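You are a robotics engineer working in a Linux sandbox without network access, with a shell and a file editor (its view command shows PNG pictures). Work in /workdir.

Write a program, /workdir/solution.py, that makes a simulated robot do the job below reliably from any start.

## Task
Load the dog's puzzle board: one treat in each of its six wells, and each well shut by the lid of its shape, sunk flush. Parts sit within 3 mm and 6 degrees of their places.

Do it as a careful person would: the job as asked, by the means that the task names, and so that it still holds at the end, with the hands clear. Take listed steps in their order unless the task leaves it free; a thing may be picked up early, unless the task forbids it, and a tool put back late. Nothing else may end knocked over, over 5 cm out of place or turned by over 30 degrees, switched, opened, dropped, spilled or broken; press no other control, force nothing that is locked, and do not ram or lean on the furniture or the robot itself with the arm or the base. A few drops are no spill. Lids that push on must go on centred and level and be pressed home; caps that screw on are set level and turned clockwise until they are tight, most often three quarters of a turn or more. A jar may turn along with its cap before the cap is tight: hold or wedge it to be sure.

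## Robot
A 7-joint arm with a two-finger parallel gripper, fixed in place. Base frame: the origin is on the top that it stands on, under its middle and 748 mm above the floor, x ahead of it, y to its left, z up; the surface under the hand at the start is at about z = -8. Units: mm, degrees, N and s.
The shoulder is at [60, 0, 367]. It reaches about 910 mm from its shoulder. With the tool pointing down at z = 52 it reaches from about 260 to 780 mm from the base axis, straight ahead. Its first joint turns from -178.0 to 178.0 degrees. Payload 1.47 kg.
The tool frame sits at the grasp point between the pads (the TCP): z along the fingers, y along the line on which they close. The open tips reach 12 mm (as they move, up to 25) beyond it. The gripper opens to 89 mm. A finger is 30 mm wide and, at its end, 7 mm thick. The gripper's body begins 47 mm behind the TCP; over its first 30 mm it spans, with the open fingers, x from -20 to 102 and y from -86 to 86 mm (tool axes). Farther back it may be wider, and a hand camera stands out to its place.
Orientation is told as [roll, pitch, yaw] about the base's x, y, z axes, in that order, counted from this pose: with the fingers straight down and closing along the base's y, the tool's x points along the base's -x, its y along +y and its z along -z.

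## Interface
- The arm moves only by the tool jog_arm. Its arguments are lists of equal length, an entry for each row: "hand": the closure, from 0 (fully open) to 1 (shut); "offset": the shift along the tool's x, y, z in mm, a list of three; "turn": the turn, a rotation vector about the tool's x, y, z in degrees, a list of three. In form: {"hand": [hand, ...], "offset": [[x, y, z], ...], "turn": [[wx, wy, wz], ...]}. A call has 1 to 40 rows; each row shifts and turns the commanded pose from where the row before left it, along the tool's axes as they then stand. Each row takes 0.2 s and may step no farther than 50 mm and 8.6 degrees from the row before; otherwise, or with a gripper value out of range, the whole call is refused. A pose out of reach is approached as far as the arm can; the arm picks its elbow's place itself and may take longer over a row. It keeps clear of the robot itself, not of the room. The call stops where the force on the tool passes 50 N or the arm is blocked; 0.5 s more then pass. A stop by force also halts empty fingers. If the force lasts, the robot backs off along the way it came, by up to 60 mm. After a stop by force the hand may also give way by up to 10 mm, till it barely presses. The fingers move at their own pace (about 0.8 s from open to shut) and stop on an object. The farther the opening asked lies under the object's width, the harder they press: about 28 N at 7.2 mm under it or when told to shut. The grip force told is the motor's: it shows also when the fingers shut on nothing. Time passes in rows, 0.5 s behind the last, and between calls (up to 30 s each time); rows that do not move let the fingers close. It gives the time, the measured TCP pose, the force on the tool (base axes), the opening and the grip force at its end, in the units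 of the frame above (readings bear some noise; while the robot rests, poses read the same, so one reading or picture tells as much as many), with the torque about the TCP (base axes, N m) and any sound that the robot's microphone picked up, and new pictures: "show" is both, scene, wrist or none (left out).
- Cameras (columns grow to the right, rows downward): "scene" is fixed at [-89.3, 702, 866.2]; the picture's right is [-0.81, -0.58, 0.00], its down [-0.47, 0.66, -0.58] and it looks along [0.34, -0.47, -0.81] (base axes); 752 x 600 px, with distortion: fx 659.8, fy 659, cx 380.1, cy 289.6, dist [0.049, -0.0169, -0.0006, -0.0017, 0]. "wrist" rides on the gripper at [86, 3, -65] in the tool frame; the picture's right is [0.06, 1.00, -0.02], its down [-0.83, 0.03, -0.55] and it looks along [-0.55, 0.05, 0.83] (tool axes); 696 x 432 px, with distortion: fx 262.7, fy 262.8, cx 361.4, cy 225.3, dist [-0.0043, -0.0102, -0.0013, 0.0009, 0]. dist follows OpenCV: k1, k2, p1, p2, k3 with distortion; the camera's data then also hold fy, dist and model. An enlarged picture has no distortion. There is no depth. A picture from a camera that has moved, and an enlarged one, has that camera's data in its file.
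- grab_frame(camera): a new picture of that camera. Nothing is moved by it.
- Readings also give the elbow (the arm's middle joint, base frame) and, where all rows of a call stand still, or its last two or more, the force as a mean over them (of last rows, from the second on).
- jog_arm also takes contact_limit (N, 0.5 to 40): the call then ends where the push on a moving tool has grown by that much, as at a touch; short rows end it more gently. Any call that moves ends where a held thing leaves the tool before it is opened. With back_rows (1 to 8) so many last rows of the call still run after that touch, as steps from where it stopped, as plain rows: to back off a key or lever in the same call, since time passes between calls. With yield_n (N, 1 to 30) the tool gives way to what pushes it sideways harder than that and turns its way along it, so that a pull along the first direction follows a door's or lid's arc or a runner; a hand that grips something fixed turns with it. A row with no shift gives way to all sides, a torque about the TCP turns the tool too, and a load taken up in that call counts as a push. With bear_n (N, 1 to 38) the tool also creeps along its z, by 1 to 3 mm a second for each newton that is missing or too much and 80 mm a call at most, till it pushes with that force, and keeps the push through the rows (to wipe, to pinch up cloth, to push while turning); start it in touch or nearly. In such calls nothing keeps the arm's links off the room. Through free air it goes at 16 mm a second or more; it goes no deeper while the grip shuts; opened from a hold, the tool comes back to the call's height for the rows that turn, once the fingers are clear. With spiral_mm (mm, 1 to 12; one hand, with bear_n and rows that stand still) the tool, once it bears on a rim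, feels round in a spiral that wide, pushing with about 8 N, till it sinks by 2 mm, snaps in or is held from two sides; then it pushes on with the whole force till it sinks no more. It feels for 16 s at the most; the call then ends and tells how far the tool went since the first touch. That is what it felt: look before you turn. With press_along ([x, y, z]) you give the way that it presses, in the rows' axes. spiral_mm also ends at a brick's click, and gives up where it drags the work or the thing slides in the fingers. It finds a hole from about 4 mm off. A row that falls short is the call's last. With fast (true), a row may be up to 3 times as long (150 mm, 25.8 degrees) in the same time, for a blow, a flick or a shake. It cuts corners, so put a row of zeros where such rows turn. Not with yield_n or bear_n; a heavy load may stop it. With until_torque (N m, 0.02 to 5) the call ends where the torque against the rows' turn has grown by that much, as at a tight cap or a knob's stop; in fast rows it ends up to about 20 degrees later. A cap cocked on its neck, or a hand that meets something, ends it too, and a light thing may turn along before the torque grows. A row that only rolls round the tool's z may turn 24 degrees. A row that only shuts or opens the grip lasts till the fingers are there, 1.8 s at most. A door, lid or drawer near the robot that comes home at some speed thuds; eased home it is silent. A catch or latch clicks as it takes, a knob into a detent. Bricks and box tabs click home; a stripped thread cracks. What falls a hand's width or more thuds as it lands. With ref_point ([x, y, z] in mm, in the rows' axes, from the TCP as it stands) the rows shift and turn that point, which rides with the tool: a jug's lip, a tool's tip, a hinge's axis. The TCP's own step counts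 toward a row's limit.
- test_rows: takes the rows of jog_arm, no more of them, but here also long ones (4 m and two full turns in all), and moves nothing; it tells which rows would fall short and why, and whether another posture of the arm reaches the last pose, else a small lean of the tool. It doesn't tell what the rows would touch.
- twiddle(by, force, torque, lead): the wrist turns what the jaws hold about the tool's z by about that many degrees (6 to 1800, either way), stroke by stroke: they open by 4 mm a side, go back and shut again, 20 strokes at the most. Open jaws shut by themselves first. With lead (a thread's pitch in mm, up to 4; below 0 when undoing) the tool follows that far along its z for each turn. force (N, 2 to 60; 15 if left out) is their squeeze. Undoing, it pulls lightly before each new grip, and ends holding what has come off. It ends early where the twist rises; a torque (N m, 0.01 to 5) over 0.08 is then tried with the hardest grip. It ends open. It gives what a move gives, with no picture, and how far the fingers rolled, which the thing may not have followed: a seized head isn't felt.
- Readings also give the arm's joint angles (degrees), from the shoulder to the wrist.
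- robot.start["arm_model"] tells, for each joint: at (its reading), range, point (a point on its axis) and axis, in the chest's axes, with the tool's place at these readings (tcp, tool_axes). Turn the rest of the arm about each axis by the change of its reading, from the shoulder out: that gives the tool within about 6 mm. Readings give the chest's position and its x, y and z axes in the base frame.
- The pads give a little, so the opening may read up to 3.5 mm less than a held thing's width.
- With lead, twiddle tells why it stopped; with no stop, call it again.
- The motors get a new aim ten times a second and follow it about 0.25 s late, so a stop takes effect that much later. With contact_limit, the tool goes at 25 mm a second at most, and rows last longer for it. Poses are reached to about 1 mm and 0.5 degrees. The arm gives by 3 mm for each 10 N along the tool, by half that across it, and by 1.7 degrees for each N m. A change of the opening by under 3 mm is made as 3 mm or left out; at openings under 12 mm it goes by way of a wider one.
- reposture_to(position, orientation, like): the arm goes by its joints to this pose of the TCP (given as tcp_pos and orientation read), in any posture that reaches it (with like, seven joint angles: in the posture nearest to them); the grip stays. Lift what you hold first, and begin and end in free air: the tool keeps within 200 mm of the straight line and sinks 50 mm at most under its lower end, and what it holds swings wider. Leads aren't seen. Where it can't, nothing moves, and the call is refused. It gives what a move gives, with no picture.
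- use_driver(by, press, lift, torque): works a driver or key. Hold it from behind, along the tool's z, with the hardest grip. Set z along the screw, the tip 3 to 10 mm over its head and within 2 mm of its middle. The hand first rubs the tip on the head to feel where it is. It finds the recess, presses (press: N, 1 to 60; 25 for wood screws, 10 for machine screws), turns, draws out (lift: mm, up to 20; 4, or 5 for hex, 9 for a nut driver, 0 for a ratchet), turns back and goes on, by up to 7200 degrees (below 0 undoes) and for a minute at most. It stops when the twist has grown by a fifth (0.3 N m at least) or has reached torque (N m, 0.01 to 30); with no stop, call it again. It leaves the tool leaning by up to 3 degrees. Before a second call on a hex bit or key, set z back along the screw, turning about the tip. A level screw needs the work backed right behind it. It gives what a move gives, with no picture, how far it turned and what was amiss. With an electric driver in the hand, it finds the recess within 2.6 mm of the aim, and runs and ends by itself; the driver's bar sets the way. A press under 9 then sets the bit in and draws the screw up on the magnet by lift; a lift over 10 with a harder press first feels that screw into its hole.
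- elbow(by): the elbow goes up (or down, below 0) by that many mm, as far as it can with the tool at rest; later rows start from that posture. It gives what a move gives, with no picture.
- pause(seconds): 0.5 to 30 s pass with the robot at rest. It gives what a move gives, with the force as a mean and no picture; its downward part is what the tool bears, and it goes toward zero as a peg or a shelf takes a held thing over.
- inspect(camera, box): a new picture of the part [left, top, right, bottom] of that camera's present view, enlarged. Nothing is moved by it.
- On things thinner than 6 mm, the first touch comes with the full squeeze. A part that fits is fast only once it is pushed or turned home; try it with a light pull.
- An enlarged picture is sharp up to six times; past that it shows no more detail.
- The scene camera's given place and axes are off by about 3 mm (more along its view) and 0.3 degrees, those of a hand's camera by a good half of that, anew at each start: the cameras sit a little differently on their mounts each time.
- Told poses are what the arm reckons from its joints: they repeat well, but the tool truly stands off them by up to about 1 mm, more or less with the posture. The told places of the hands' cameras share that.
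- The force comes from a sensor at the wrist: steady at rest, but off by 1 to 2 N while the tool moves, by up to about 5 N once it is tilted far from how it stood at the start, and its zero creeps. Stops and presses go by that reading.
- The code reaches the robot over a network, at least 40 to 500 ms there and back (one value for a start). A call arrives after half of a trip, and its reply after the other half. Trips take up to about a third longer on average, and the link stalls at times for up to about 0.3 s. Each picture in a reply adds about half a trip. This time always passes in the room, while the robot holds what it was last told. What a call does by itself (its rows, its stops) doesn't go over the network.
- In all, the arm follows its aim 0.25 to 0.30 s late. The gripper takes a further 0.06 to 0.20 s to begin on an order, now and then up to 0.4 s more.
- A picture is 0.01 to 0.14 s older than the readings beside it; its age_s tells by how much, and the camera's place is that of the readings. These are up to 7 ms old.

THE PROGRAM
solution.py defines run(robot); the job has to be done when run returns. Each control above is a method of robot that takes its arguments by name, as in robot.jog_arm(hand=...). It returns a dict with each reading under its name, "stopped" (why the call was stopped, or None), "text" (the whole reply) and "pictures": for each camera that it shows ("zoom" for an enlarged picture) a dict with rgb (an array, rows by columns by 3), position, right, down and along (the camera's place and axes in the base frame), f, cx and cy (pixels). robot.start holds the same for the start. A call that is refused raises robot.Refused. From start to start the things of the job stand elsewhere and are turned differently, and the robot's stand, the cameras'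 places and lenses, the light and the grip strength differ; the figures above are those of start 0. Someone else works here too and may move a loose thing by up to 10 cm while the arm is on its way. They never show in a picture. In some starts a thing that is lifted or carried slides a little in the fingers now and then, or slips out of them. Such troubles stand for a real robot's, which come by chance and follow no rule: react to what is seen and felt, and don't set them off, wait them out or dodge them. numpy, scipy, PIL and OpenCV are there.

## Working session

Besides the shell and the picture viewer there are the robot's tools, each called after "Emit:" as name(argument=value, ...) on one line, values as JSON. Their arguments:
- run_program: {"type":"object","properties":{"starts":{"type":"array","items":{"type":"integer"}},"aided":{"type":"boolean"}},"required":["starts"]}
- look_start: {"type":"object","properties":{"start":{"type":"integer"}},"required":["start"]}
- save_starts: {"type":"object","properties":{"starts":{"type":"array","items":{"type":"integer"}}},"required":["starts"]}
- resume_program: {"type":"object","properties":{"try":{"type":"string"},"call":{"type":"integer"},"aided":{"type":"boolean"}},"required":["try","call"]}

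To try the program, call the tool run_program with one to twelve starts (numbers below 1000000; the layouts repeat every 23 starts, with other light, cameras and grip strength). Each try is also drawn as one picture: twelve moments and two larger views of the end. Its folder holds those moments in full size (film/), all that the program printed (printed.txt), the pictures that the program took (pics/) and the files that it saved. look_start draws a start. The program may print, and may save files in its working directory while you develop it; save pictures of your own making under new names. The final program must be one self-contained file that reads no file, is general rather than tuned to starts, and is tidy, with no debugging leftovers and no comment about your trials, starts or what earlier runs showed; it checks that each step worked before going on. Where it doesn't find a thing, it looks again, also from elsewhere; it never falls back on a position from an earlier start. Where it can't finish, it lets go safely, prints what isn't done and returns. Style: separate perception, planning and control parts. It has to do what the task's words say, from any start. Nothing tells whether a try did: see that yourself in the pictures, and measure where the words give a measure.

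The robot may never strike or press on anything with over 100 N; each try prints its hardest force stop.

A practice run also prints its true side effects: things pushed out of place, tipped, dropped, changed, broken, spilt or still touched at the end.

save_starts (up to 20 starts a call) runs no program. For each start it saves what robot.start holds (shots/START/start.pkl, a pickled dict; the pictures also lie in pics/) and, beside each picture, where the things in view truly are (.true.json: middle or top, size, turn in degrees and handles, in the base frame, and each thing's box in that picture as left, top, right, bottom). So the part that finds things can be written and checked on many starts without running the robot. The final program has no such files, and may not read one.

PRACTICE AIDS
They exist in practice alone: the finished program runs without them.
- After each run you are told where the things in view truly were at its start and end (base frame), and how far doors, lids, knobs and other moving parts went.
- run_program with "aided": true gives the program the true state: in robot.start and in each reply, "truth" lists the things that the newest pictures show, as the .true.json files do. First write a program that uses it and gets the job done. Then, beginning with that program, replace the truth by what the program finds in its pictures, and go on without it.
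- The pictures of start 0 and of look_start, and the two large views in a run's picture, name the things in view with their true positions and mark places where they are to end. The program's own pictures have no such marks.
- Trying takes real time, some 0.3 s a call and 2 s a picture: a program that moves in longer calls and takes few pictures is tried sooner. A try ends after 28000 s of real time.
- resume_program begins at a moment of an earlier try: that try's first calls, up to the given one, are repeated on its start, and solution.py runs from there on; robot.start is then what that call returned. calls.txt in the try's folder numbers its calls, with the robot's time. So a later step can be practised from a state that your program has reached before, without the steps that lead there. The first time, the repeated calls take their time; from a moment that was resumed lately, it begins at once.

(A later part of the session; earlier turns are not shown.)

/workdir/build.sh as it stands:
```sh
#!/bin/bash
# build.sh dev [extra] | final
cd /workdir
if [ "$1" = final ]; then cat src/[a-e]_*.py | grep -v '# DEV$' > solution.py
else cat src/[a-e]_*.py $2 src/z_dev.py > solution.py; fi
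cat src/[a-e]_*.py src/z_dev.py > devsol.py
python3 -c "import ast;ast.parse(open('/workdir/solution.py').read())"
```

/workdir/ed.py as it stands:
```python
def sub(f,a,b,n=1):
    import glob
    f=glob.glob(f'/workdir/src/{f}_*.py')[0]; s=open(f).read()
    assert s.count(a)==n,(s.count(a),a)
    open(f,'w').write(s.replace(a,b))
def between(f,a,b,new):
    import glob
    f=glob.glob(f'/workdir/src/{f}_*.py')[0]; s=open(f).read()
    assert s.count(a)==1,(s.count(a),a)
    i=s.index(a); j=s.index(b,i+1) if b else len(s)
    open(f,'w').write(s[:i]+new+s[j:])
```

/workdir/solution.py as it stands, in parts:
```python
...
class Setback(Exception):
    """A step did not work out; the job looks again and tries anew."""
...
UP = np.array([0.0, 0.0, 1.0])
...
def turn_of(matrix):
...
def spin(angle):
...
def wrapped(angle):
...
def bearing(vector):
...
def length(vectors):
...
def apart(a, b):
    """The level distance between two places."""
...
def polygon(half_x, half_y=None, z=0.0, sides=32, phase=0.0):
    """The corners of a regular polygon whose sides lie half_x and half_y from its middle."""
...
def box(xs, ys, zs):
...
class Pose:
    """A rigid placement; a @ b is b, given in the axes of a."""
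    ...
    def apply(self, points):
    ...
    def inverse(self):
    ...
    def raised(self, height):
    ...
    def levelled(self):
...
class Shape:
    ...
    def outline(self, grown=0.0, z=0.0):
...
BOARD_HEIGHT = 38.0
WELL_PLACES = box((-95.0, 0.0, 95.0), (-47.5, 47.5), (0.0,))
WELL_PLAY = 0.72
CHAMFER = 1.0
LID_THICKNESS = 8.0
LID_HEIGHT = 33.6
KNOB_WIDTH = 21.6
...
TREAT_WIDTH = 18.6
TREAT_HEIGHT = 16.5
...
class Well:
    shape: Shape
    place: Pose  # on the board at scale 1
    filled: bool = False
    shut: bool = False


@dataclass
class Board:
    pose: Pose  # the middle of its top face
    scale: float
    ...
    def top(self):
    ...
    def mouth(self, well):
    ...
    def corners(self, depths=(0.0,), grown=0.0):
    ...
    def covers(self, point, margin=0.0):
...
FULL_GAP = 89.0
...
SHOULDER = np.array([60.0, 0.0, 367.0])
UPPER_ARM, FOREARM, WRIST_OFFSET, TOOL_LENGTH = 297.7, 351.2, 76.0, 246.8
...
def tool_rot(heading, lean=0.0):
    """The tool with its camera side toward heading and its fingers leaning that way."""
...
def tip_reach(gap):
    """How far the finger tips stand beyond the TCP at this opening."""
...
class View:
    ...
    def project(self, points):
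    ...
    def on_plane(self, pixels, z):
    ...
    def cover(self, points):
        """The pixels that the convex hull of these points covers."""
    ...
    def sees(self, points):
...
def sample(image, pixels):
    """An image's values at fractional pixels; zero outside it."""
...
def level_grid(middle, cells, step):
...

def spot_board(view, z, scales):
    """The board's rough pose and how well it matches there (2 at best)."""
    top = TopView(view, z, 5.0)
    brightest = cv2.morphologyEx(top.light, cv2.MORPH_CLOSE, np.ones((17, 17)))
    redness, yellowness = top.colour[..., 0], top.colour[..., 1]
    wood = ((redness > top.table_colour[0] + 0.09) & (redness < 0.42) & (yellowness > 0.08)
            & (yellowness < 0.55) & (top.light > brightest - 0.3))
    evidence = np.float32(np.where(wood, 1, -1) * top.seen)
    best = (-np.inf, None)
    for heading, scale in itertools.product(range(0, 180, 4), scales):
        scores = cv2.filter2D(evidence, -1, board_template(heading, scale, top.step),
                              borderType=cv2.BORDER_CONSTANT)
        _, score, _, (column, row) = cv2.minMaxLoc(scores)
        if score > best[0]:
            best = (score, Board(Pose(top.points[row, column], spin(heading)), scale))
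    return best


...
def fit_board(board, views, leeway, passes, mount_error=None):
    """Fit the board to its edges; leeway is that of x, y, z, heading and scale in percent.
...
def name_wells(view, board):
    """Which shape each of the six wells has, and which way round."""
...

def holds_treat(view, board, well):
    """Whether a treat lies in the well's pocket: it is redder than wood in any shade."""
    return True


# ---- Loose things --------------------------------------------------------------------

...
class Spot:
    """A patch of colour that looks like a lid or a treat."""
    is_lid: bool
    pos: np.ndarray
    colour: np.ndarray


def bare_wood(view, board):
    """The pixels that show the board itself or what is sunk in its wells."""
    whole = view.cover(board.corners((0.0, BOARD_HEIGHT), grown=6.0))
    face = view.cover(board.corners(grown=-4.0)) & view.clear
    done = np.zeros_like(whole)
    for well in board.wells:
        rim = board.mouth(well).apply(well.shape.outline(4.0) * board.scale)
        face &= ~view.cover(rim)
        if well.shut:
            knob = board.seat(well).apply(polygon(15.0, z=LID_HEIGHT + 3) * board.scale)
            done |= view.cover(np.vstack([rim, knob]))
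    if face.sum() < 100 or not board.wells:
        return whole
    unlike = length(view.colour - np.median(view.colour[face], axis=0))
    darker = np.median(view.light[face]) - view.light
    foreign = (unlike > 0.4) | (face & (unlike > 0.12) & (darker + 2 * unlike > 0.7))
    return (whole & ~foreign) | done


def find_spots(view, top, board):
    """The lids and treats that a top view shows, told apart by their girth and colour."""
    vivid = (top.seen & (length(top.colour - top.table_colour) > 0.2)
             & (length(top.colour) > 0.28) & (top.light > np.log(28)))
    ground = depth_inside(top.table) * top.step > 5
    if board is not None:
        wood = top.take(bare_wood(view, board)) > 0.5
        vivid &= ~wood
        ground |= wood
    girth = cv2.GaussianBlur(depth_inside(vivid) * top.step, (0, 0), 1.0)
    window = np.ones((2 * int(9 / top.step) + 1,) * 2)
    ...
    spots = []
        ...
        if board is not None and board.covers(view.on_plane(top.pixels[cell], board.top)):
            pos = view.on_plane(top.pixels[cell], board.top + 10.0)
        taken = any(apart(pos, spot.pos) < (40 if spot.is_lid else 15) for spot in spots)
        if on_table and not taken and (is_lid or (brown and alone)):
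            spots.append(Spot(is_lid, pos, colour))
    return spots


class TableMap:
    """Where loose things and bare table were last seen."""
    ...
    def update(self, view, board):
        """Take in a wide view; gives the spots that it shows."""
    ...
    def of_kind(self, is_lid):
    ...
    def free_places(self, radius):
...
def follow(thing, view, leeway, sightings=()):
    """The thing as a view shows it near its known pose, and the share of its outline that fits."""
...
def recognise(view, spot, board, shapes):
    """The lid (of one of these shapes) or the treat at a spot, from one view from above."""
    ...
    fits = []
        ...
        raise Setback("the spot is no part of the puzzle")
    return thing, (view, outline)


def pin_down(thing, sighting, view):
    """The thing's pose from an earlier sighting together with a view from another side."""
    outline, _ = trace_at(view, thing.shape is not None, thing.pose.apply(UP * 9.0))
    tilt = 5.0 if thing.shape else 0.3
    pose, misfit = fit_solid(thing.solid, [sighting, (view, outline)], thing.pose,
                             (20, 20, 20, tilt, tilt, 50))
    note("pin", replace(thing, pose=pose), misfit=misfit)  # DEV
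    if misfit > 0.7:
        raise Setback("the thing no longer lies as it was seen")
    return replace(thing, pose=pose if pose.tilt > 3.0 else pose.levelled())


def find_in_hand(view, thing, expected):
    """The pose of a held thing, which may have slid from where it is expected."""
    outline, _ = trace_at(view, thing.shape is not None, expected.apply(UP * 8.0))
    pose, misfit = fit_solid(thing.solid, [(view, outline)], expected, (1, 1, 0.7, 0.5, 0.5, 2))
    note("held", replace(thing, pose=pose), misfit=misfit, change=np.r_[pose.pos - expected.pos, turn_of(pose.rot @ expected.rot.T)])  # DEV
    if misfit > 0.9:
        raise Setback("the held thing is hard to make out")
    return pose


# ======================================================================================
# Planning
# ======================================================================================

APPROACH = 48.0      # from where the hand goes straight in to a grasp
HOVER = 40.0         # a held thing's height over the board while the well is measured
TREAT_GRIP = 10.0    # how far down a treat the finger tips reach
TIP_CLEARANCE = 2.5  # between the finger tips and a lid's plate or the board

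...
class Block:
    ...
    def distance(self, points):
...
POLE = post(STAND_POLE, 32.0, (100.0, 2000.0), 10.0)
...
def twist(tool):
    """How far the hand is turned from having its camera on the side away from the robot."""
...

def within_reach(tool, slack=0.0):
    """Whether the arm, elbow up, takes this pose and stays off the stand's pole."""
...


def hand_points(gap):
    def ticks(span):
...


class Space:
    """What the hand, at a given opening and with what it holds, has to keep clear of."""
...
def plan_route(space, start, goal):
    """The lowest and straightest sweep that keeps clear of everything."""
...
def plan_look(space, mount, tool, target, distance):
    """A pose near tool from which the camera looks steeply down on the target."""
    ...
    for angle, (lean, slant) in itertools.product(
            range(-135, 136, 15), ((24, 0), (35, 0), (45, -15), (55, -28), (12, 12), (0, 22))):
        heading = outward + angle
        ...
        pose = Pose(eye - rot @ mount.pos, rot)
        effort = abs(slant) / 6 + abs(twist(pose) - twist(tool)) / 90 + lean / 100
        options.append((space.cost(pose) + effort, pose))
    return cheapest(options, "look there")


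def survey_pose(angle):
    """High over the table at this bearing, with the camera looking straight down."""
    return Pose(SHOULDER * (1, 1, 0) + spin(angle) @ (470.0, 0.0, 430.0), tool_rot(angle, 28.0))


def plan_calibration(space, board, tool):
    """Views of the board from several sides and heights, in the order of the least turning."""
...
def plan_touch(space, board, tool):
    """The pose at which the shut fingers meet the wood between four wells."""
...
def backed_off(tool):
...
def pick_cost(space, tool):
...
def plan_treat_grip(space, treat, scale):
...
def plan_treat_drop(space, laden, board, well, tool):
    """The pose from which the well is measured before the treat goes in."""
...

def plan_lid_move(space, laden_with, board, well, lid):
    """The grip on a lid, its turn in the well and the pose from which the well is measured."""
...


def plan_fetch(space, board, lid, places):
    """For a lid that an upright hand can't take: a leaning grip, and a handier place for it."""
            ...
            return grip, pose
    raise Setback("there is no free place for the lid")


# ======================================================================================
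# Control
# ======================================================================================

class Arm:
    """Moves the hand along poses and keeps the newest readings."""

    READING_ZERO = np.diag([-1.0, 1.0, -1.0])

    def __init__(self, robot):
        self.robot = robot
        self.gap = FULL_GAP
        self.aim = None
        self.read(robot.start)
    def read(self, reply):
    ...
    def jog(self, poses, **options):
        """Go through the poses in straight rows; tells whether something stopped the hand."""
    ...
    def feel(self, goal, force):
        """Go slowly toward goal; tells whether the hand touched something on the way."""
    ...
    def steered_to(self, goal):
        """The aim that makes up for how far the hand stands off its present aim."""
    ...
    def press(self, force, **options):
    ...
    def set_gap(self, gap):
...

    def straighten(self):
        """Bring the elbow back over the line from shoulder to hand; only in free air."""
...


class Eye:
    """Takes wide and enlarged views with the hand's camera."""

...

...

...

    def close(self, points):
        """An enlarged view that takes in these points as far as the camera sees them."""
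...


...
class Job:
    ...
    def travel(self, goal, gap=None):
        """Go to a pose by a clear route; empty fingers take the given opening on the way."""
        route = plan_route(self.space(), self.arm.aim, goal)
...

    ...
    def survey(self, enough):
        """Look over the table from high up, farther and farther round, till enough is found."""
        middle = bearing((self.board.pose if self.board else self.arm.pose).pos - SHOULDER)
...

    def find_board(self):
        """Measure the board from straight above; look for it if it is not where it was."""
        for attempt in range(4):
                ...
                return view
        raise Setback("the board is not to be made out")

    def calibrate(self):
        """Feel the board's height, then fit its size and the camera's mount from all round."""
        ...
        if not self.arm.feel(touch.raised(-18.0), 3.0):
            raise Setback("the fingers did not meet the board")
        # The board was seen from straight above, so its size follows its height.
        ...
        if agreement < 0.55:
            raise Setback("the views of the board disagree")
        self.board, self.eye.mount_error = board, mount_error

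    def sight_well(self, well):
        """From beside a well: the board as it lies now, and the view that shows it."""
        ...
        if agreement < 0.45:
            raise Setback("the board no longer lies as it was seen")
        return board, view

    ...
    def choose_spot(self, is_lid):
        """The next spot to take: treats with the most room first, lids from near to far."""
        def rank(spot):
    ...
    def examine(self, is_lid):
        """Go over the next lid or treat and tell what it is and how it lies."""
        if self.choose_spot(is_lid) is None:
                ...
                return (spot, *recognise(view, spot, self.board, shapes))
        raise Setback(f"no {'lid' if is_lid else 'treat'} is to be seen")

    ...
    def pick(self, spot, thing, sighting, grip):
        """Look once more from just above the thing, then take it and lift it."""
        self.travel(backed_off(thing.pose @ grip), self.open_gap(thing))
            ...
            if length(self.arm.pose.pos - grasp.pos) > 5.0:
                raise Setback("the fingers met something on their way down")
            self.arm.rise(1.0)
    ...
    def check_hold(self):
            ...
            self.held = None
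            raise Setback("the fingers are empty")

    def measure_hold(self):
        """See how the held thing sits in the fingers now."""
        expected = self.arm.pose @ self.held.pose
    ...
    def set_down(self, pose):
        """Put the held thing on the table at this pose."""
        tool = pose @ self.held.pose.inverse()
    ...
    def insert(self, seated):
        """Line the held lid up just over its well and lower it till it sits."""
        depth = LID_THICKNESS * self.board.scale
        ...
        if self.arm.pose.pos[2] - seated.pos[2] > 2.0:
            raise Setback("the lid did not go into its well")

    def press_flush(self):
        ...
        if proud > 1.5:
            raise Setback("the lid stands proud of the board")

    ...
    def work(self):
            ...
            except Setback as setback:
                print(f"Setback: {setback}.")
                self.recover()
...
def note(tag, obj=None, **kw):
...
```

View /workdir/pics/a.png

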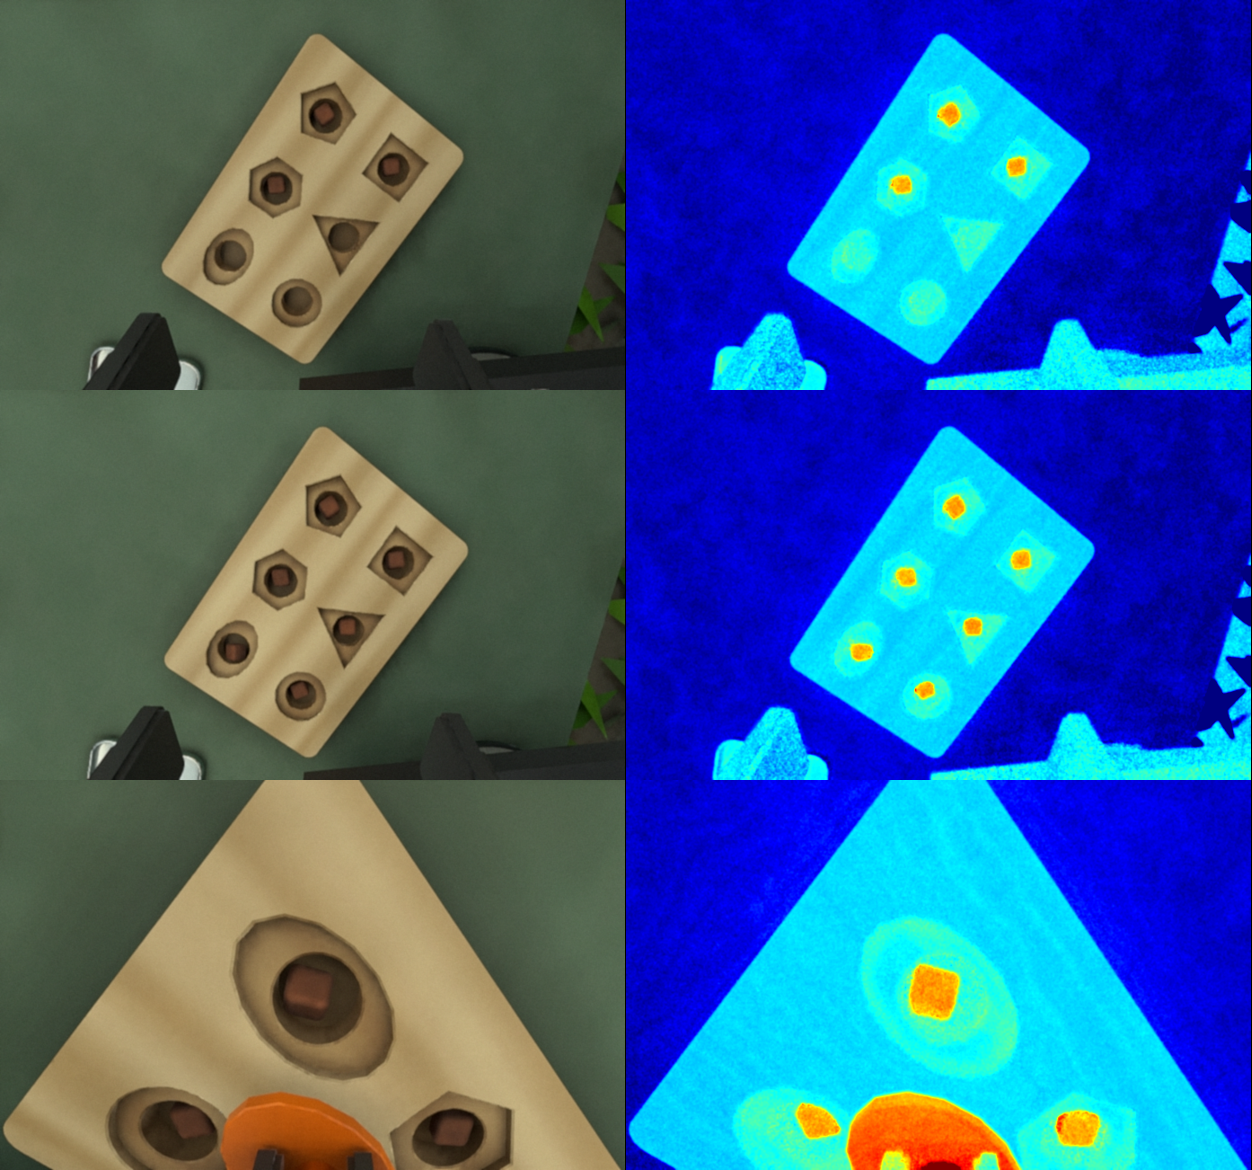

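```bash
cd /workdir; cat > e2.py <<'E'
from ed import *
sub('a','''    filled: bool = False
    shut: bool = False
''','''    filled: bool = False
    lid: "Thing" = None  # the lid that sits in it

    @property
    def shut(self):
        return self.lid is not None
''')
sub('a','WELL_PLAY = 0.72\n','WELL_PLAY = 0.72\nPOCKET_RADIUS = 17.5\n')
between('b','def holds_treat','# ---- Loose things','''def wood_colour(view, board):
    """The colour of the board's top in this view; None if too little of it shows."""
    points = box(np.linspace(-145, 145, 30), np.linspace(-95, 95, 20), (0.0,))
    points = points[length(points[:, None] - WELL_PLACES).min(axis=1) > 40]
    points = board.pose.apply(points * board.scale)
    pixels = view.project(points[view.sees(points)])
    return np.median(sample(view.colour, pixels), axis=0) if len(pixels) > 10 else None


def against_wood(colours, wood):
    """Which colours are as ruddy as a treat, and which are no shade of the wood."""
    ruddy = (colours - wood) @ (1.0, -1.0) > 0.24
    return ruddy, ruddy | (length(colours - wood) > 0.4)


def holds_treat(view, board, well):
    """Whether a treat lies in the well's pocket; None if the pocket is hidden."""
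    grid = level_grid(np.zeros(3), 30, 1.0).reshape(-1, 3)
    points = board.seat(well).apply(grid * board.scale)
    pocket, ledge = length(grid) < POCKET_RADIUS, abs(length(grid) - 25.0) < 4.5
    seen, wood = view.sees(points), wood_colour(view, board)
    if wood is None or seen[pocket].mean() < 0.8:
        return None
    ruddy, foreign = against_wood(sample(view.colour, view.project(points)), wood)
    note("pocket", well=well.shape.name, ruddy=(ruddy & seen & pocket).sum(), foreign=(foreign & seen & pocket).sum(), ledge=(foreign & seen & ledge).sum())  # DEV
    if np.sum(foreign & seen & ledge) > 60:
        return None
    return bool(np.sum(ruddy & seen & pocket) > 120)


''')
between('b','def bare_wood','def find_spots','''def bare_wood(view, board):
    """The pixels that show the board itself or the lids that sit in it."""
    whole = view.cover(board.corners((0.0, BOARD_HEIGHT), grown=6.0))
    wood = wood_colour(view, board)
    if wood is None or not board.wells:
        return whole
    whole &= ~against_wood(view.colour, wood)[1]
    for well in board.wells:
        if well.shut:
            lid = [well.shape.outline(4.0, LID_THICKNESS), polygon(15.0, z=LID_HEIGHT + 3)]
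            whole |= view.cover(board.seat(well).apply(np.vstack(lid) * board.scale))
    return whole


def in_pocket(view, pixel, board):
    return any(apart(view.on_plane(pixel, seat.pos[2]), seat.pos) < 0.8 * POCKET_RADIUS
               for seat in map(board.seat, board.wells))


''')
sub('b','''            pos = view.on_plane(top.pixels[cell], board.top + 10.0)
''','''            pos = view.on_plane(top.pixels[cell], board.top + 10.0)
            alone &= not in_pocket(view, top.pixels[cell], board)
''')
between('b','def pin_down',None,'''def pin_down(thing, sighting, view):
    """The thing's pose from an earlier sighting together with a view from another side."""
    tilt = 5.0 if thing.shape else 0.3
    thing, agreement = follow(thing, view, (20, 20, 20, tilt, tilt, 50), [sighting])
    note("pin", thing, agreement=agreement)  # DEV
    if agreement < 0.55:
        raise Setback("the thing no longer lies as it was seen")
    return thing if thing.pose.tilt > 3.5 else replace(thing, pose=thing.pose.levelled())


def find_in_hand(view, expected):
    """The pose of a held thing, which may have slid from where it is expected."""
    for leeway, needed in (((1, 1, 0.7, 0.5, 0.5, 2), 0.9), ((6, 6, 4, 8, 8, 15), 0.5)):
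        thing, agreement = follow(expected, view, leeway)
        note("held", thing, agreement=agreement, change=np.r_[thing.pose.pos - expected.pose.pos, turn_of(thing.pose.rot @ expected.pose.rot.T)])  # DEV
        if agreement > needed:
            return thing.pose
    raise Setback("the held thing is hard to make out")


def sits_in(view, board, well, lid):
    """Whether the lid's top shows just where it does when it is sunk in the well."""
    seat = board.seat(well)
    sunk = [part[part[:, 2] > LID_THICKNESS / 2] for part in lid.solid]
    seen, agreement = follow(replace(lid, solid=sunk, pose=seat), view, (3, 3, 0.3, 0.5, 0.5, 2))
    offset = seat.inverse() @ seen.pose
    note("sits", well=well.shape.name, agreement=agreement, off=offset.pos, turn=turn_of(offset.rot))  # DEV
    return agreement > 0.6 and length(offset.pos) < 3.0 and length(turn_of(offset.rot)) < 6.0

''')
sub('b','''    return thing, (view, outline)
''','''    return thing, (view, outline[::max(1, len(outline) // (80 if spot.is_lid else 30))])
''')
between('c','def within_reach','def hand_points','''def arm_joints(tool):
    """The shoulder, the raised elbow, the wrist and the hand's hub at this pose."""
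    axis = tool.rot[:, 2]
    hub = tool.pos - TOOL_LENGTH * axis
    inward = SHOULDER - hub - axis * ((SHOULDER - hub) @ axis)
    wrist = hub + WRIST_OFFSET * inward / length(inward)
    span = length(wrist - SHOULDER)
    way = (wrist - SHOULDER) / span
    lift = UP - way * way[2]
    along = (span ** 2 + UPPER_ARM ** 2 - FOREARM ** 2) / (2 * span)
    across = np.sqrt(max(0.0, UPPER_ARM ** 2 - along ** 2))
    return SHOULDER, SHOULDER + along * way + across * lift / length(lift), wrist, hub


def wrist_bend(tool):
    """How much more steeply the hand points than the forearm; near zero the wrist may flip."""
    _, elbow, wrist, _ = arm_joints(tool)
    outward = spin(bearing(wrist - SHOULDER))[:, 0]
    forearm, hand = (np.arctan2(way @ outward, -way[2]) for way in (wrist - elbow, tool.rot[:, 2]))
    return np.degrees(forearm - hand)


def within_reach(tool, slack=0.0):
    """Whether the arm takes this pose and stays off the stand's pole."""
    joints = _, _, wrist, _ = arm_joints(tool)
    if not (155 - 2 * slack < length(wrist - SHOULDER) < 640 + slack
            and apart(wrist, SHOULDER) > 120 and abs(twist(tool)) < 151 + slack):
        return False
    links = np.vstack([np.linspace(a, b, 10) for a, b in itertools.pairwise(joints)])
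    return POLE.distance(links) > 65 - 2 * slack


''')
sub('c','''((24, 0), (35, 0), (45, -15), (55, -28), (12, 12), (0, 22))):''','''((24, 0), (35, 0), (45, -15), (55, -28), (12, 7), (0, 18))):''')
sub('c','''        effort = abs(slant) / 6 + abs(twist(pose) - twist(tool)) / 90 + lean / 100
''','''        effort = (abs(slant) / 6 + abs(twist(pose) - twist(tool)) / 120 + lean / 100
                  + max(0.0, 25.0 - wrist_bend(pose)) / 4)
''')
sub('c','TREAT_GRIP = 10.0 ','TREAT_GRIP = 8.5  ')
between('d','    def straighten','class Eye','''    def is_contorted(self):
        return max(abs(self.joints[2]), abs(self.joints[4])) > 70 or abs(twist(self.pose)) >= 155

    def straighten(self):
        """Bring the elbow back over the line from shoulder to hand; only high in free air."""
        goal = Pose(self.pose.pos, spin(-twist(self.pose)) @ self.pose.rot)
        angles = Rotation.from_matrix(goal.rot @ self.READING_ZERO).as_euler("xyz", degrees=True)
        try:
            reply = self.robot.reposture_to(
                position=goal.pos.tolist(), orientation=angles.tolist(),
                like=[float(bearing(goal.pos - SHOULDER)), -15, 0, 130, 0, 45, 0])
        except self.robot.Refused:
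            self.jog([goal])
        else:
            self.aim = goal
            self.read(reply)


''')
E
python3 e2.py
cat > src/e_job.py <<'E'

# ======================================================================================
# The job
# ======================================================================================

class Job:
    MOST_SETBACKS = 16
    MOST_STEPS = 70

    def __init__(self, robot):
        self.robot = robot
        self.arm = Arm(robot)
        self.eye = Eye(robot, self.arm)
        self.map = TableMap()
        self.board = None
        self.calibrated = False
        self.review_due = False
        self.held = None     # the thing in the fingers, with its pose in tool axes
        self.letdowns = []   # places where a spot could not be taken

    # ---- Getting about and looking ---------------------------------------------------

    def space(self, gap=None, held=None):
        held = held or self.held
        load = [held.pose.apply(part) for part in held.solid] if held else []
        return Space(self.board, self.map.spots, self.arm.opening if gap is None else gap, load)

    def travel(self, goal, gap=None):
        """Go to a pose by a clear route; empty fingers take the given opening on the way."""
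        route = plan_route(self.space(), self.arm.aim, goal)
        if gap is not None:
            self.arm.gap = gap
        self.arm.move(*route)

    def untangle(self):
        """Take the hand high up and straighten the arm, if its joints have drifted far."""
        if self.arm.is_contorted():
            if self.board is not None:
                high = survey_pose(bearing(self.arm.pose.pos - SHOULDER))
                self.arm.jog(plan_route(self.space(), self.arm.aim, high))
            self.arm.straighten()

    def look_at(self, target, distance):
        self.untangle()
        self.travel(plan_look(self.space(FULL_GAP), self.eye.mount, self.arm.pose, target,
                              distance), FULL_GAP)

    def survey(self, enough):
        """Look over the table from high up, farther and farther round, till enough is found."""
        self.untangle()
        middle = bearing((self.board.pose if self.board else self.arm.pose).pos - SHOULDER)
        best = 1.0
        for offset in (0, -40, 40, 80, -80):
            self.travel(survey_pose(middle + offset), FULL_GAP)
            view = self.eye.wide()
            if not self.calibrated:
                score, board = spot_board(view, BOARD_HEIGHT - 5.0, (0.93, 1.0, 1.07))
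                note("survey", board, score=score)  # DEV
                if score > best:
                    best, self.board = score, board
            self.map.update(view, self.board)
            note("map", self.map)  # DEV
            if enough():
                return

    def find_board(self):
        """Measure the board from straight above; look for it if it is not where it was."""
        known = self.calibrated
        for attempt in range(4):
            self.look_at(self.board.pose.pos, OVERVIEW + 40.0 * attempt)
            wide = self.eye.wide()
            scales = [self.board.scale] if known else np.arange(0.9, 1.11, 0.04)
            score, board = spot_board(wide, self.board.top, scales)
            note("spot_board", board, score=score)  # DEV
            if score < 0.9:
                continue
            if abs(wrapped(board.pose.heading - self.board.pose.heading)) > 90:
                board.pose = board.pose @ Pose(rot=spin(180.0))
            if apart(board.pose.pos, self.board.pose.pos) > 40:
                self.board = replace(self.board, pose=board.pose)
                continue
            view = self.eye.close(board.corners(grown=20.0))
            leeway = (30, 30, 0.01, 30, 0.1 if known else 20)
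            board, _, _ = fit_board(board, [view], leeway, ((0, 12.0), (0, 4.0)))
            board.wells = self.board.wells if known else name_wells(view, board)
            board, _, agreement = fit_board(board, [view], leeway, ((2, 2.0), (0, 1.2)))
            note("find_board", board, agreement=agreement, wells=[(w.shape.name[:3], round(w.place.heading)) for w in board.wells] if not known else "")  # DEV
            if agreement > 0.6:
                self.board = replace(board, scale=self.board.scale) if known else board
                self.map.update(wide, self.board)
                note("map", self.map)  # DEV
                return view
        raise Setback("the board is not to be made out")

    def calibrate(self):
        """Find the board, feel its height, and fit its size and the camera's mount."""
        self.survey(lambda: self.board and len(self.map.of_kind(is_lid=True)) >= 6
                    and len(self.map.of_kind(is_lid=False)) >= 3)
        if self.board is None:
            raise Setback("the board is not to be seen")
        self.find_board()
        touch = plan_touch(self.space(0.0), self.board, self.arm.pose)
        self.travel(touch.raised(25.0), 0.0)
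        if not self.arm.feel(touch.raised(-18.0), 3.0):
            raise Setback("the fingers did not meet the board")
        # The board was seen from straight above, so its size follows its height.
        rise = self.arm.pose.pos[2] - touch.pos[2]
        self.board = replace(self.board, pose=self.board.pose.raised(rise),
                             scale=self.board.scale * (1 - rise / OVERVIEW))
        self.arm.rise(40.0)
        views = []
        for pose in plan_calibration(self.space(FULL_GAP), self.board, self.arm.pose):
            self.travel(pose, FULL_GAP)
            views.append(self.eye.close(self.board.corners()))
        board, mount_error, agreement = fit_board(
            self.board, views, (10, 10, 0.01, 5, 3), ((8, 3.0), (2, 2.0), (0, 1.2)),
            self.eye.mount_error)
        note("calibrate", board, agreement=agreement, mount=mount_error, rise=rise, n=len(views))  # DEV
        if agreement < 0.55:
            raise Setback("the views of the board disagree")
        self.board, self.eye.mount_error, self.calibrated = board, mount_error, True

    def review(self):
        """See from above which wells hold a treat and whether the lids still sit."""
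        view = self.find_board()
        for well in self.board.wells:
            if well.shut and not sits_in(view, self.board, well, well.lid):
                well.lid = None
            if not well.shut:
                filled = holds_treat(view, self.board, well)
                well.filled = well.filled if filled is None else filled
        self.review_due = False

    def sight_well(self, well):
        """From near a well: the board as it lies now, and the view that shows it."""
        view = self.eye.close(self.board.mouth(well).apply(polygon(75.0)))
        board, _, agreement = fit_board(self.board, [view], (5, 5, 0.5, 0.5, 0.001),
                                        ((5, 1.5), (0, 1.0)))
        note("sight_well", agreement=agreement, change=board.mouth(well).pos - self.board.mouth(well).pos)  # DEV
        if agreement < 0.45:
            raise Setback("the board no longer lies as it was seen")
        return board, view

    # ---- Taking and holding things ---------------------------------------------------

    def choose_spot(self, is_lid):
        """The next spot to take: treats with the most room first, lids from near to far."""
        def rank(spot):
            failures = sum(apart(spot.pos, place) < 15 for place in self.letdowns)
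            if is_lid or self.board.covers(spot.pos):
                return failures, -99, apart(spot.pos, self.board.pose.pos)
            gaps = [apart(spot.pos, other.pos) for other in spots if other is not spot]
            return failures, -sum(gap < 180 for gap in gaps), -min(gaps, default=0.0)

        spots = self.map.of_kind(is_lid)
        spot = min(spots, key=rank, default=None)
        return spot if spot and rank(spot)[0] < 3 else None

    def examine(self, is_lid):
        """Go over the next lid or treat and tell what it is and how it lies."""
        for _ in range(8):
            if self.choose_spot(is_lid) is None:
                self.survey(lambda: self.choose_spot(is_lid) is not None)
            wanted = self.choose_spot(is_lid)
            if wanted is None:
                break
            self.letdowns.append(wanted.pos)
            self.look_at(wanted.pos, CLOSE_VIEW)
            fresh = self.map.update(self.eye.wide(), self.board)
            note("map", self.map)  # DEV
            near = [spot for spot in fresh
                    if spot.is_lid == is_lid and apart(spot.pos, wanted.pos) < 30]
            if near:
                spot = min(near, key=lambda spot: apart(spot.pos, wanted.pos))
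                view = self.eye.close(spot.pos + polygon(62.0 if is_lid else 36.0))
                shapes = [well.shape for well in self.board.wells if not well.shut]
                return (spot, *recognise(view, spot, self.board, shapes))
        self.review_due = True
        raise Setback(f"no {'lid' if is_lid else 'treat'} is to be seen")

    def width_of(self, thing):
        return (KNOB_WIDTH if thing.shape else TREAT_WIDTH) * self.board.scale

    def open_gap(self, thing):
        return self.width_of(thing) + (14.0 if thing.shape else 10.0)

    def space_for(self, spot, thing):
        others = [other for other in self.map.spots if other is not spot]
        return Space(self.board, others, self.open_gap(thing))

    def view_of(self, thing):
        return self.eye.close(thing.pose.apply(polygon(62.0 if thing.shape else 36.0, z=9.0)))

    def pick(self, spot, thing, sighting, grip):
        """Look once more from just above the thing, then take it and lift it."""
        self.travel(backed_off(thing.pose @ grip), self.open_gap(thing))
        thing = pin_down(thing, sighting, self.view_of(thing))
        grasp = thing.pose @ grip
        self.arm.move(grasp @ Pose([0.0, 0.0, -30.0 if thing.shape else -17.0]))
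        if self.arm.feel(self.arm.steered_to(grasp), 4.0):
            if length(self.arm.pose.pos - grasp.pos) > 4.0:
                raise Setback("the fingers met something on their way down")
            self.arm.rise(1.0)
        self.arm.set_gap(self.width_of(thing) - 10.0)
        in_hand = self.arm.pose.inverse() @ thing.pose
        in_hand.pos[1] = 0.0
        self.held, self.review_due = replace(thing, pose=in_hand), True
        self.check_hold()
        self.arm.rise(APPROACH)
        self.check_hold()
        self.map.spots.remove(spot)
        self.letdowns.pop()

    def check_hold(self):
        excess = self.arm.opening - self.width_of(self.held)
        if abs(excess) > 1.2: note("hold", excess=excess)  # DEV
        if excess < -6.0:
            self.held = None
            raise Setback("the fingers are empty")

    def measure_hold(self):
        """See how the held thing sits in the fingers now."""
        self.check_hold()
        expected = replace(self.held, pose=self.arm.pose @ self.held.pose)
        pose = find_in_hand(self.view_of(expected), expected)
        self.held = replace(self.held, pose=self.arm.pose.inverse() @ pose)

    def let_go(self, spare):
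        self.arm.set_gap(self.arm.opening + spare)
        self.held = None

    def set_down(self, pose):
        """Put the held thing on the table at this pose."""
        tool = pose @ self.held.pose.inverse()
        self.travel(tool.raised(APPROACH))
        self.check_hold()
        self.arm.feel(tool.raised(-8.0), 3.0)
        self.map.spots.append(Spot(self.held.shape is not None, pose.pos + UP * 12.0))
        self.let_go(14.0)
        self.arm.move(backed_off(self.arm.aim))

    # ---- Treats ----------------------------------------------------------------------

    def fill_next(self):
        """Put a treat into the empty well that lies farthest from it."""
        spot, treat, sighting = self.examine(is_lid=False)
        empty = [well for well in self.board.wells if not well.filled]
        well = max(empty, key=lambda well: apart(self.board.mouth(well).pos, spot.pos))
        space = self.space_for(spot, treat)
        self.pick(spot, treat, sighting, plan_treat_grip(space, treat, self.board.scale))
        self.travel(plan_treat_drop(space, self.space(), self.board, well, self.arm.pose))
        self.measure_hold()
        board, _ = self.sight_well(well)
        drop = plan_release(board, well, self.arm.pose, self.held)
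        self.arm.move(drop.raised(20.0))
        self.check_hold()
        if self.arm.feel(self.arm.steered_to(drop), 3.0):
            self.arm.rise(1.0)
        note("drop", err=self.arm.pose.pos - drop.pos)  # DEV
        self.let_go(6.0)
        self.arm.move(self.arm.aim.raised(20.0), self.arm.aim @ Pose([-15.0, 0.0, -60.0]))
        board, view = self.sight_well(well)
        if not holds_treat(view, board, well):
            raise Setback("the treat is not seen in its pocket")
        well.filled, self.review_due = True, len(empty) == 1

    # ---- Lids ------------------------------------------------------------------------

    def shut_next(self):
        """Put the next lid into its well, or fetch it nearer if it lies awkwardly."""
        spot, lid, sighting = self.examine(is_lid=True)
        well = next(well for well in self.board.wells if well.shape == lid.shape)
        space = self.space_for(spot, lid)
        move = plan_lid_move(
            space, lambda grip: self.space(KNOB_WIDTH, replace(lid, pose=grip.inverse())),
            self.board, well, lid)
        if move is None:
            grip, place = plan_fetch(space, self.board, lid, self.map.free_places(65.0))
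            self.pick(spot, lid, sighting, grip)
            self.set_down(place)
            self.review_due = False
            return
        grip, fit, hover = move
        self.pick(spot, lid, sighting, grip)
        self.travel(hover)
        self.measure_hold()
        board, view = self.sight_well(well)
        if holds_treat(view, board, well) is False:
            raise Setback("the well's treat is gone")
        self.insert(board.seat(well) @ fit @ self.held.pose.inverse())
        self.let_go(6.0)
        self.press_flush()
        self.arm.rise(APPROACH)
        if not sits_in(self.view_of(replace(lid, pose=board.seat(well))), board, well, lid):
            raise Setback("the lid is not seen to sit in its well")
        well.lid = lid
        self.review_due = all(well.shut for well in self.board.wells)

    def insert(self, seated):
        """Line the held lid up just over its well and lower it till it sits."""
        def height():
            return self.arm.pose.pos[2] - seated.pos[2]

        depth = LID_THICKNESS * self.board.scale
        self.arm.move(seated.raised(depth + 14.0), seated.raised(depth + 6.0))
        for clearance in (4.0, 3.0, 2.0):
            self.arm.jog([self.arm.steered_to(seated.raised(depth + clearance))])
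            note("line up", err=self.arm.pose.pos - seated.pos, turn=turn_of(self.arm.pose.rot @ seated.rot.T))  # DEV
            if apart(self.arm.pose.pos, seated.pos) < 0.4:
                break
        self.check_hold()
        for force in (8.0, 10.0, 20.0, 30.0):
            if force > 10.0 and height() > depth - 2.0:
                self.arm.press(10.0, spiral_mm=3.0)
            else:
                self.arm.feel(self.arm.aim.raised(-height() - 0.35 * force), force)
            note("lowered", err=self.arm.pose.pos - seated.pos, force=force)  # DEV
            if height() < 1.2:
                return
        raise Setback("the lid did not go into its well")

    def press_flush(self):
        """Press on the lid with the finger tips, and feel that it is level with the board."""
        for force in (10.0, 30.0):
            self.arm.feel(self.arm.aim.raised(-5.0 - 0.3 * force), force)
            proud = self.arm.pose.pos[2] - tip_reach(self.arm.opening) - self.board.top
            note("flush", proud=proud)  # DEV
            if proud < 1.8:
                return
        raise Setback("the lid stands proud of the board")

    # ---- The whole -------------------------------------------------------------------

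    def put_aside(self):
        """Empty the hand onto a free place on the table."""
        self.check_hold()
        self.set_down(plan_rest(self.space(), self.board, self.arm.pose, self.held,
                                self.map.free_places(65.0)))

    def next_step(self):
        if self.held is not None:
            return self.put_aside
        if not self.calibrated:
            return self.calibrate
        if self.review_due:
            return self.review
        if not all(well.filled for well in self.board.wells):
            return self.fill_next
        if not all(well.shut for well in self.board.wells):
            return self.shut_next
        return None

    def get_clear(self):
        self.arm.rise(max(0.0, CLEAR_HEIGHT - self.arm.pose.pos[2]))

    def give_up(self):
        """Lower what is held till it rests, let go, and tell what is not done."""
        if self.held is not None:
            self.arm.feel(self.arm.aim.raised(-self.arm.pose.pos[2]), 3.0)
            self.let_go(10.0)
            self.get_clear()
        if not self.calibrated:
            print("Not done: the board was not found; no treat and no lid is in place.")
            return
        for well in self.board.wells:
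            if not well.shut:
                lacks = "its lid" if well.filled else "its treat and its lid"
                print(f"Not done: the {well.shape.name} well lacks {lacks}.")
        print("Not done: the last look over the board.")

    def work(self):
        setbacks = 0
        for _ in range(self.MOST_STEPS):
            step = self.next_step()
            if step is None:
                print("Done: each of the six wells holds a treat and is shut by its lid.")
                return
            if setbacks > self.MOST_SETBACKS + (self.held is not None):
                break
            try:
                step()
            except (Setback, self.robot.Refused) as setback:
                print(f"Setback: {setback}.")
                setbacks += 1
                self.get_clear()
        self.give_up()


def run(robot):
    Job(robot).work()
E
cat > e3.py <<'E'
from ed import *
sub('c','''APPROACH = 48.0 ''','''OVERVIEW = 330.0     # the camera's height over the board when it sees all of it
CLOSE_VIEW = 215.0   # the camera's distance from a thing that it examines
CLEAR_HEIGHT = 125.0  # a TCP height at which the hand and its load are over everything
APPROACH = 48.0 ''')
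sub('c','''    return Pose(SHOULDER * (1, 1, 0) + spin(angle) @ (470.0, 0.0, 430.0), tool_rot(angle, 28.0))
''','''    angle = np.clip(angle, -130.0, 100.0)
    return Pose(SHOULDER * (1, 1, 0) + spin(angle) @ (470.0, 0.0, 430.0), tool_rot(angle, 28.0))
''')
sub('c','''def plan_lid_move''','''def plan_release(board, well, tool, treat):
    """The upright pose at which a held treat hangs in the middle of the well's mouth."""
    rot = tool_rot(tool.heading)
    middle = rot @ treat.pose.apply(UP * TREAT_HEIGHT / 2)
    return Pose(board.mouth(well).pos - middle * (1, 1, 0), rot).raised(
        tip_reach(TREAT_WIDTH) + 1.0)


def plan_lid_move''')
sub('c','''    raise Setback("there is no free place for the lid")
''','''    raise Setback("there is no free place for the lid")


def plan_rest(laden, board, tool, held, places):
    """A pose on the table for the held thing, in easy reach and well away from the board."""
    def remoteness(place):
        return (apart(place, tool.pos) + 3 * abs(apart(place, SHOULDER) - 500.0)
                + 500 * board.covers(place, margin=150.0))

    for place in sorted(places, key=remoteness):
        swing = bearing(place - SHOULDER) - bearing(tool.pos - SHOULDER)
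        pose = Pose([*place[:2], board.foot], spin((tool @ held.pose).heading + swing))
        if np.isfinite(pick_cost(laden, pose.raised(3.0) @ held.pose.inverse())):
            return pose
    raise Setback("there is no free place on the table")
''')
sub('b','''    pos: np.ndarray
    colour: np.ndarray


def bare''','''    pos: np.ndarray


def bare''')
sub('b','Spot(is_lid, pos, colour)','Spot(is_lid, pos)')
E
python3 e3.py; ./build.sh dev; python3 -m pyflakes solution.py 2>&1 | head
```

```text
python3.13: No module named pyflakes
```

Emit:
run_program(starts=[1,2,3], aided=true)

```text
start 1: the program ran to its end; ended at 705 s after 370 calls; force stops 1, the hardest at 85 N; side effects: none; picture: runs/007_start1/film.png
truly, at the start (base frame, mm): dog puzzle board middle [371.0, -93.0, 15.0], turned 135.0 degrees; dog treat middle [147.0, -305.0, 7.0], turned -134.0 degrees; round lid middle [633.0, -90.0, 13.0], turned -63.0 degrees; dog treat middle [156.0, -345.0, 7.0], turned 73.0 degrees; triangular lid middle [536.0, 170.0, 13.0], turned -35.0 degrees; dog treat middle [94.0, -408.0, 7.0], turned -162.0 degrees; square lid middle [539.0, 13.0, 13.0], turned 48.0 degrees; dog treat middle [220.0, -354.0, 7.0], turned -145.0 degrees; oval lid middle [611.0, 58.0, 13.0], turned 63.0 degrees; dog treat middle [188.0, -368.0, 7.0], turned 135.0 degrees; hexagonal lid middle [848.0, 37.0, 13.0], turned -78.0 degrees; dog treat middle [141.0, -400.0, 7.0], turned 138.0 degrees; pentagonal lid middle [717.0, -223.0, 13.0], turned 135.0 degrees
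truly, at the end (base frame, mm): dog puzzle board middle [371.0, -93.0, 15.0], turned 135.0 degrees; dog treat middle [480.0, -129.0, 11.0], turned -74.0 degrees; round lid middle [633.0, -90.0, 13.0], turned -63.0 degrees; dog treat middle [250.0, -472.0, 4.0], turned 82.0 degrees; triangular lid middle [536.0, 170.0, 13.0], turned -35.0 degrees; square lid middle [539.0, 13.0, 13.0], turned 48.0 degrees; dog treat middle [220.0, -354.0, 7.0], turned -145.0 degrees; oval lid middle [611.0, 58.0, 13.0], turned 63.0 degrees; dog treat middle [188.0, -368.0, 7.0], turned 135.0 degrees; hexagonal lid middle [848.0, 37.0, 13.0], turned -78.0 degrees; dog treat middle [408.0, -55.0, 11.0], turned -135.0 degrees; pentagonal lid middle [717.0, -223.0, 13.0], turned 135.0 degrees; treat tray middle [156.0, -368.0, 0.0], turned -129.0 degrees
Setback: the hand finds no way to bring the treat to its well.
Setback: the hand finds no way to bring the treat to its well.
Setback: the hand finds no way to bring the treat to its well.
Setback: the hand finds no way to bring the treat to its well.
Setback: the hand finds no way to bring the treat to its well.
Setback: the hand finds no way to bring the treat to its well.
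Setback: the hand finds no way to bring the treat to its well.
Setback: the hand finds no way to bring the treat to its well.
Setback: the hand finds no way to bring the treat to its well.
Setback: the hand finds no way to bring the treat to its well.
Setback: the hand finds no way to bring the treat to its well.
Setback: the hand finds no way to bring the treat to its well.
Setback: the hand finds no way to bring the treat to its well.
Setback: the hand finds no way to bring the treat to its well.
Setback: the hand finds no way to bring the treat to its well.
Setback: the hand finds no way to bring the treat to its well.
Setback: the hand finds no way to bring the treat to its well.
Not done: the round well lacks its lid.
Not done: the oval well lacks its treat and its lid.
Not done: the triangular well lacks its lid.
Not done: the hexagonal well lacks its treat and its lid.
Not done: the square well lacks its lid.
Not done: the pentagonal well lacks its treat and its lid.
Not done: the last look over the board.
cpu 36s

start 2: the program ran to its end; ended at 708 s after 311 calls; force stops 0; side effects: none; picture: runs/007_start2/film.png
truly, at the start (base frame, mm): dog puzzle board middle [409.0, 26.0, 14.0], turned 47.0 degrees; dog treat middle [317.0, 358.0, 8.0], turned 163.0 degrees; round lid middle [801.0, -199.0, 12.0], turned 157.0 degrees; dog treat middle [227.0, 344.0, 8.0], turned 154.0 degrees; triangular lid middle [737.0, 195.0, 12.0], turned -169.0 degrees; dog treat middle [182.0, 314.0, 8.0], turned -108.0 degrees; square lid middle [703.0, -33.0, 12.0], turned -129.0 degrees; dog treat middle [337.0, 300.0, 8.0], turned 134.0 degrees; oval lid middle [514.0, -173.0, 12.0], turned 143.0 degrees; dog treat middle [235.0, 289.0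, 8.0], turned -121.0 degrees; hexagonal lid middle [582.0, -123.0, 12.0], turned -155.0 degrees; dog treat middle [198.0, 274.0, 8.0], turned 96.0 degrees; pentagonal lid middle [692.0, -147.0, 12.0], turned 125.0 degrees; treat tray middle [252.0, 309.0, 1.0], turned -170.0 degrees
truly, at the end (base frame, mm): dog puzzle board middle [409.0, 26.0, 14.0], turned 47.0 degrees; dog treat middle [377.0, -79.0, 11.0], turned 92.0 degrees; round lid middle [801.0, -199.0, 12.0], turned 157.0 degrees; dog treat middle [444.0, -5.0, 11.0], turned 90.0 degrees; triangular lid middle [737.0, 195.0, 12.0], turned -169.0 degrees; dog treat middle [509.0, 63.0, 11.0], turned -163.0 degrees; square lid middle [703.0, -33.0, 12.0], turned -129.0 degrees; dog treat middle [337.0, 300.0, 8.0], turned 134.0 degrees; oval lid middle [514.0, -173.0, 12.0], turned 143.0 degrees; dog treat middle [372.0, 60.0, 11.0], turned -165.0 degrees; hexagonal lid middle [582.0, -123.0, 12.0], turned -155.0 degrees; dog treat middle [307.0, -12.0, 11.0], turned 16.0 degrees; pentagonal lid middle [692.0, -147.0, 12.0], turned 125.0 degrees
Setback: the spot is no part of the puzzle.
Setback: the spot is no part of the puzzle.
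Setback: the spot is no part of the puzzle.
Setback: no treat is to be seen.
Setback: no treat is to be seen.
Setback: no treat is to be seen.
Setback: no treat is to be seen.
Setback: no treat is to be seen.
Setback: no treat is to be seen.
Setback: no treat is to be seen.
Setback: no treat is to be seen.
Setback: no treat is to be seen.
Setback: no treat is to be seen.
Setback: no treat is to be seen.
Setback: the arm did not get where it was sent.
Setback: no treat is to be seen.
Setback: no treat is to be seen.
Not done: the round well lacks its lid.
Not done: the oval well lacks its lid.
Not done: the triangular well lacks its lid.
Not done: the hexagonal well lacks its lid.
Not done: the square well lacks its lid.
Not done: the pentagonal well lacks its treat and its lid.
Not done: the last look over the board.
cpu 35s

start 3: the program ran to its end; ended at 516 s after 337 calls; force stops 0; side effects: none; picture: runs/007_start3/film.png
truly, at the start (base frame, mm): dog puzzle board middle [399.0, 25.0, 9.0], turned -111.0 degrees; dog treat middle [218.0, -245.0, 3.0], turned -3.0 degrees; round lid middle [571.0, 392.0, 7.0], turned -104.0 degrees; dog treat middle [202.0, -302.0, 3.0], turned 19.0 degrees; triangular lid middle [301.0, 343.0, 7.0], turned 17.0 degrees; dog treat middle [170.0, -321.0, 3.0], turned 20.0 degrees; square lid middle [776.0, 246.0, 7.0], turned -95.0 degrees; dog treat middle [260.0, -243.0, 3.0], turned -70.0 degrees; oval lid middle [647.0, 164.0, 7.0], turned 161.0 degrees; dog treat middle [244.0, -285.0, 3.0], turned 75.0 degrees; hexagonal lid middle [463.0, 210.0, 7.0], turned -84.0 degrees; dog treat middle [202.0, -353.0, 3.0], turned -33.0 degrees; pentagonal lid middle [280.0, 257.0, 7.0], turned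 -106.0 degrees; treat tray middle [222.0, -293.0, -3.0], turned -122.0 degrees
truly, at the end (base frame, mm): dog puzzle board middle [399.0, 26.0, 9.0], turned -111.0 degrees; round lid middle [389.0, 129.0, 36.0], turned -116.0 degrees; triangular lid middle [354.0, 54.0, 36.0], turned 8.0 degrees; square lid middle [323.0, -43.0, 36.0], turned -111.0 degrees; oval lid middle [476.0, 94.0, 36.0], turned -112.0 degrees; hexagonal lid middle [443.0, 9.0, 36.0], turned -111.0 degrees; pentagonal lid middle [409.0, -80.0, 36.0], turned 177.0 degrees; treat tray middle [222.0, -293.0, -3.0], turned -122.0 degrees
Setback: the lid stands proud of the board.
Done: each of the six wells holds a treat and is shut by its lid.
cpu 39s
```

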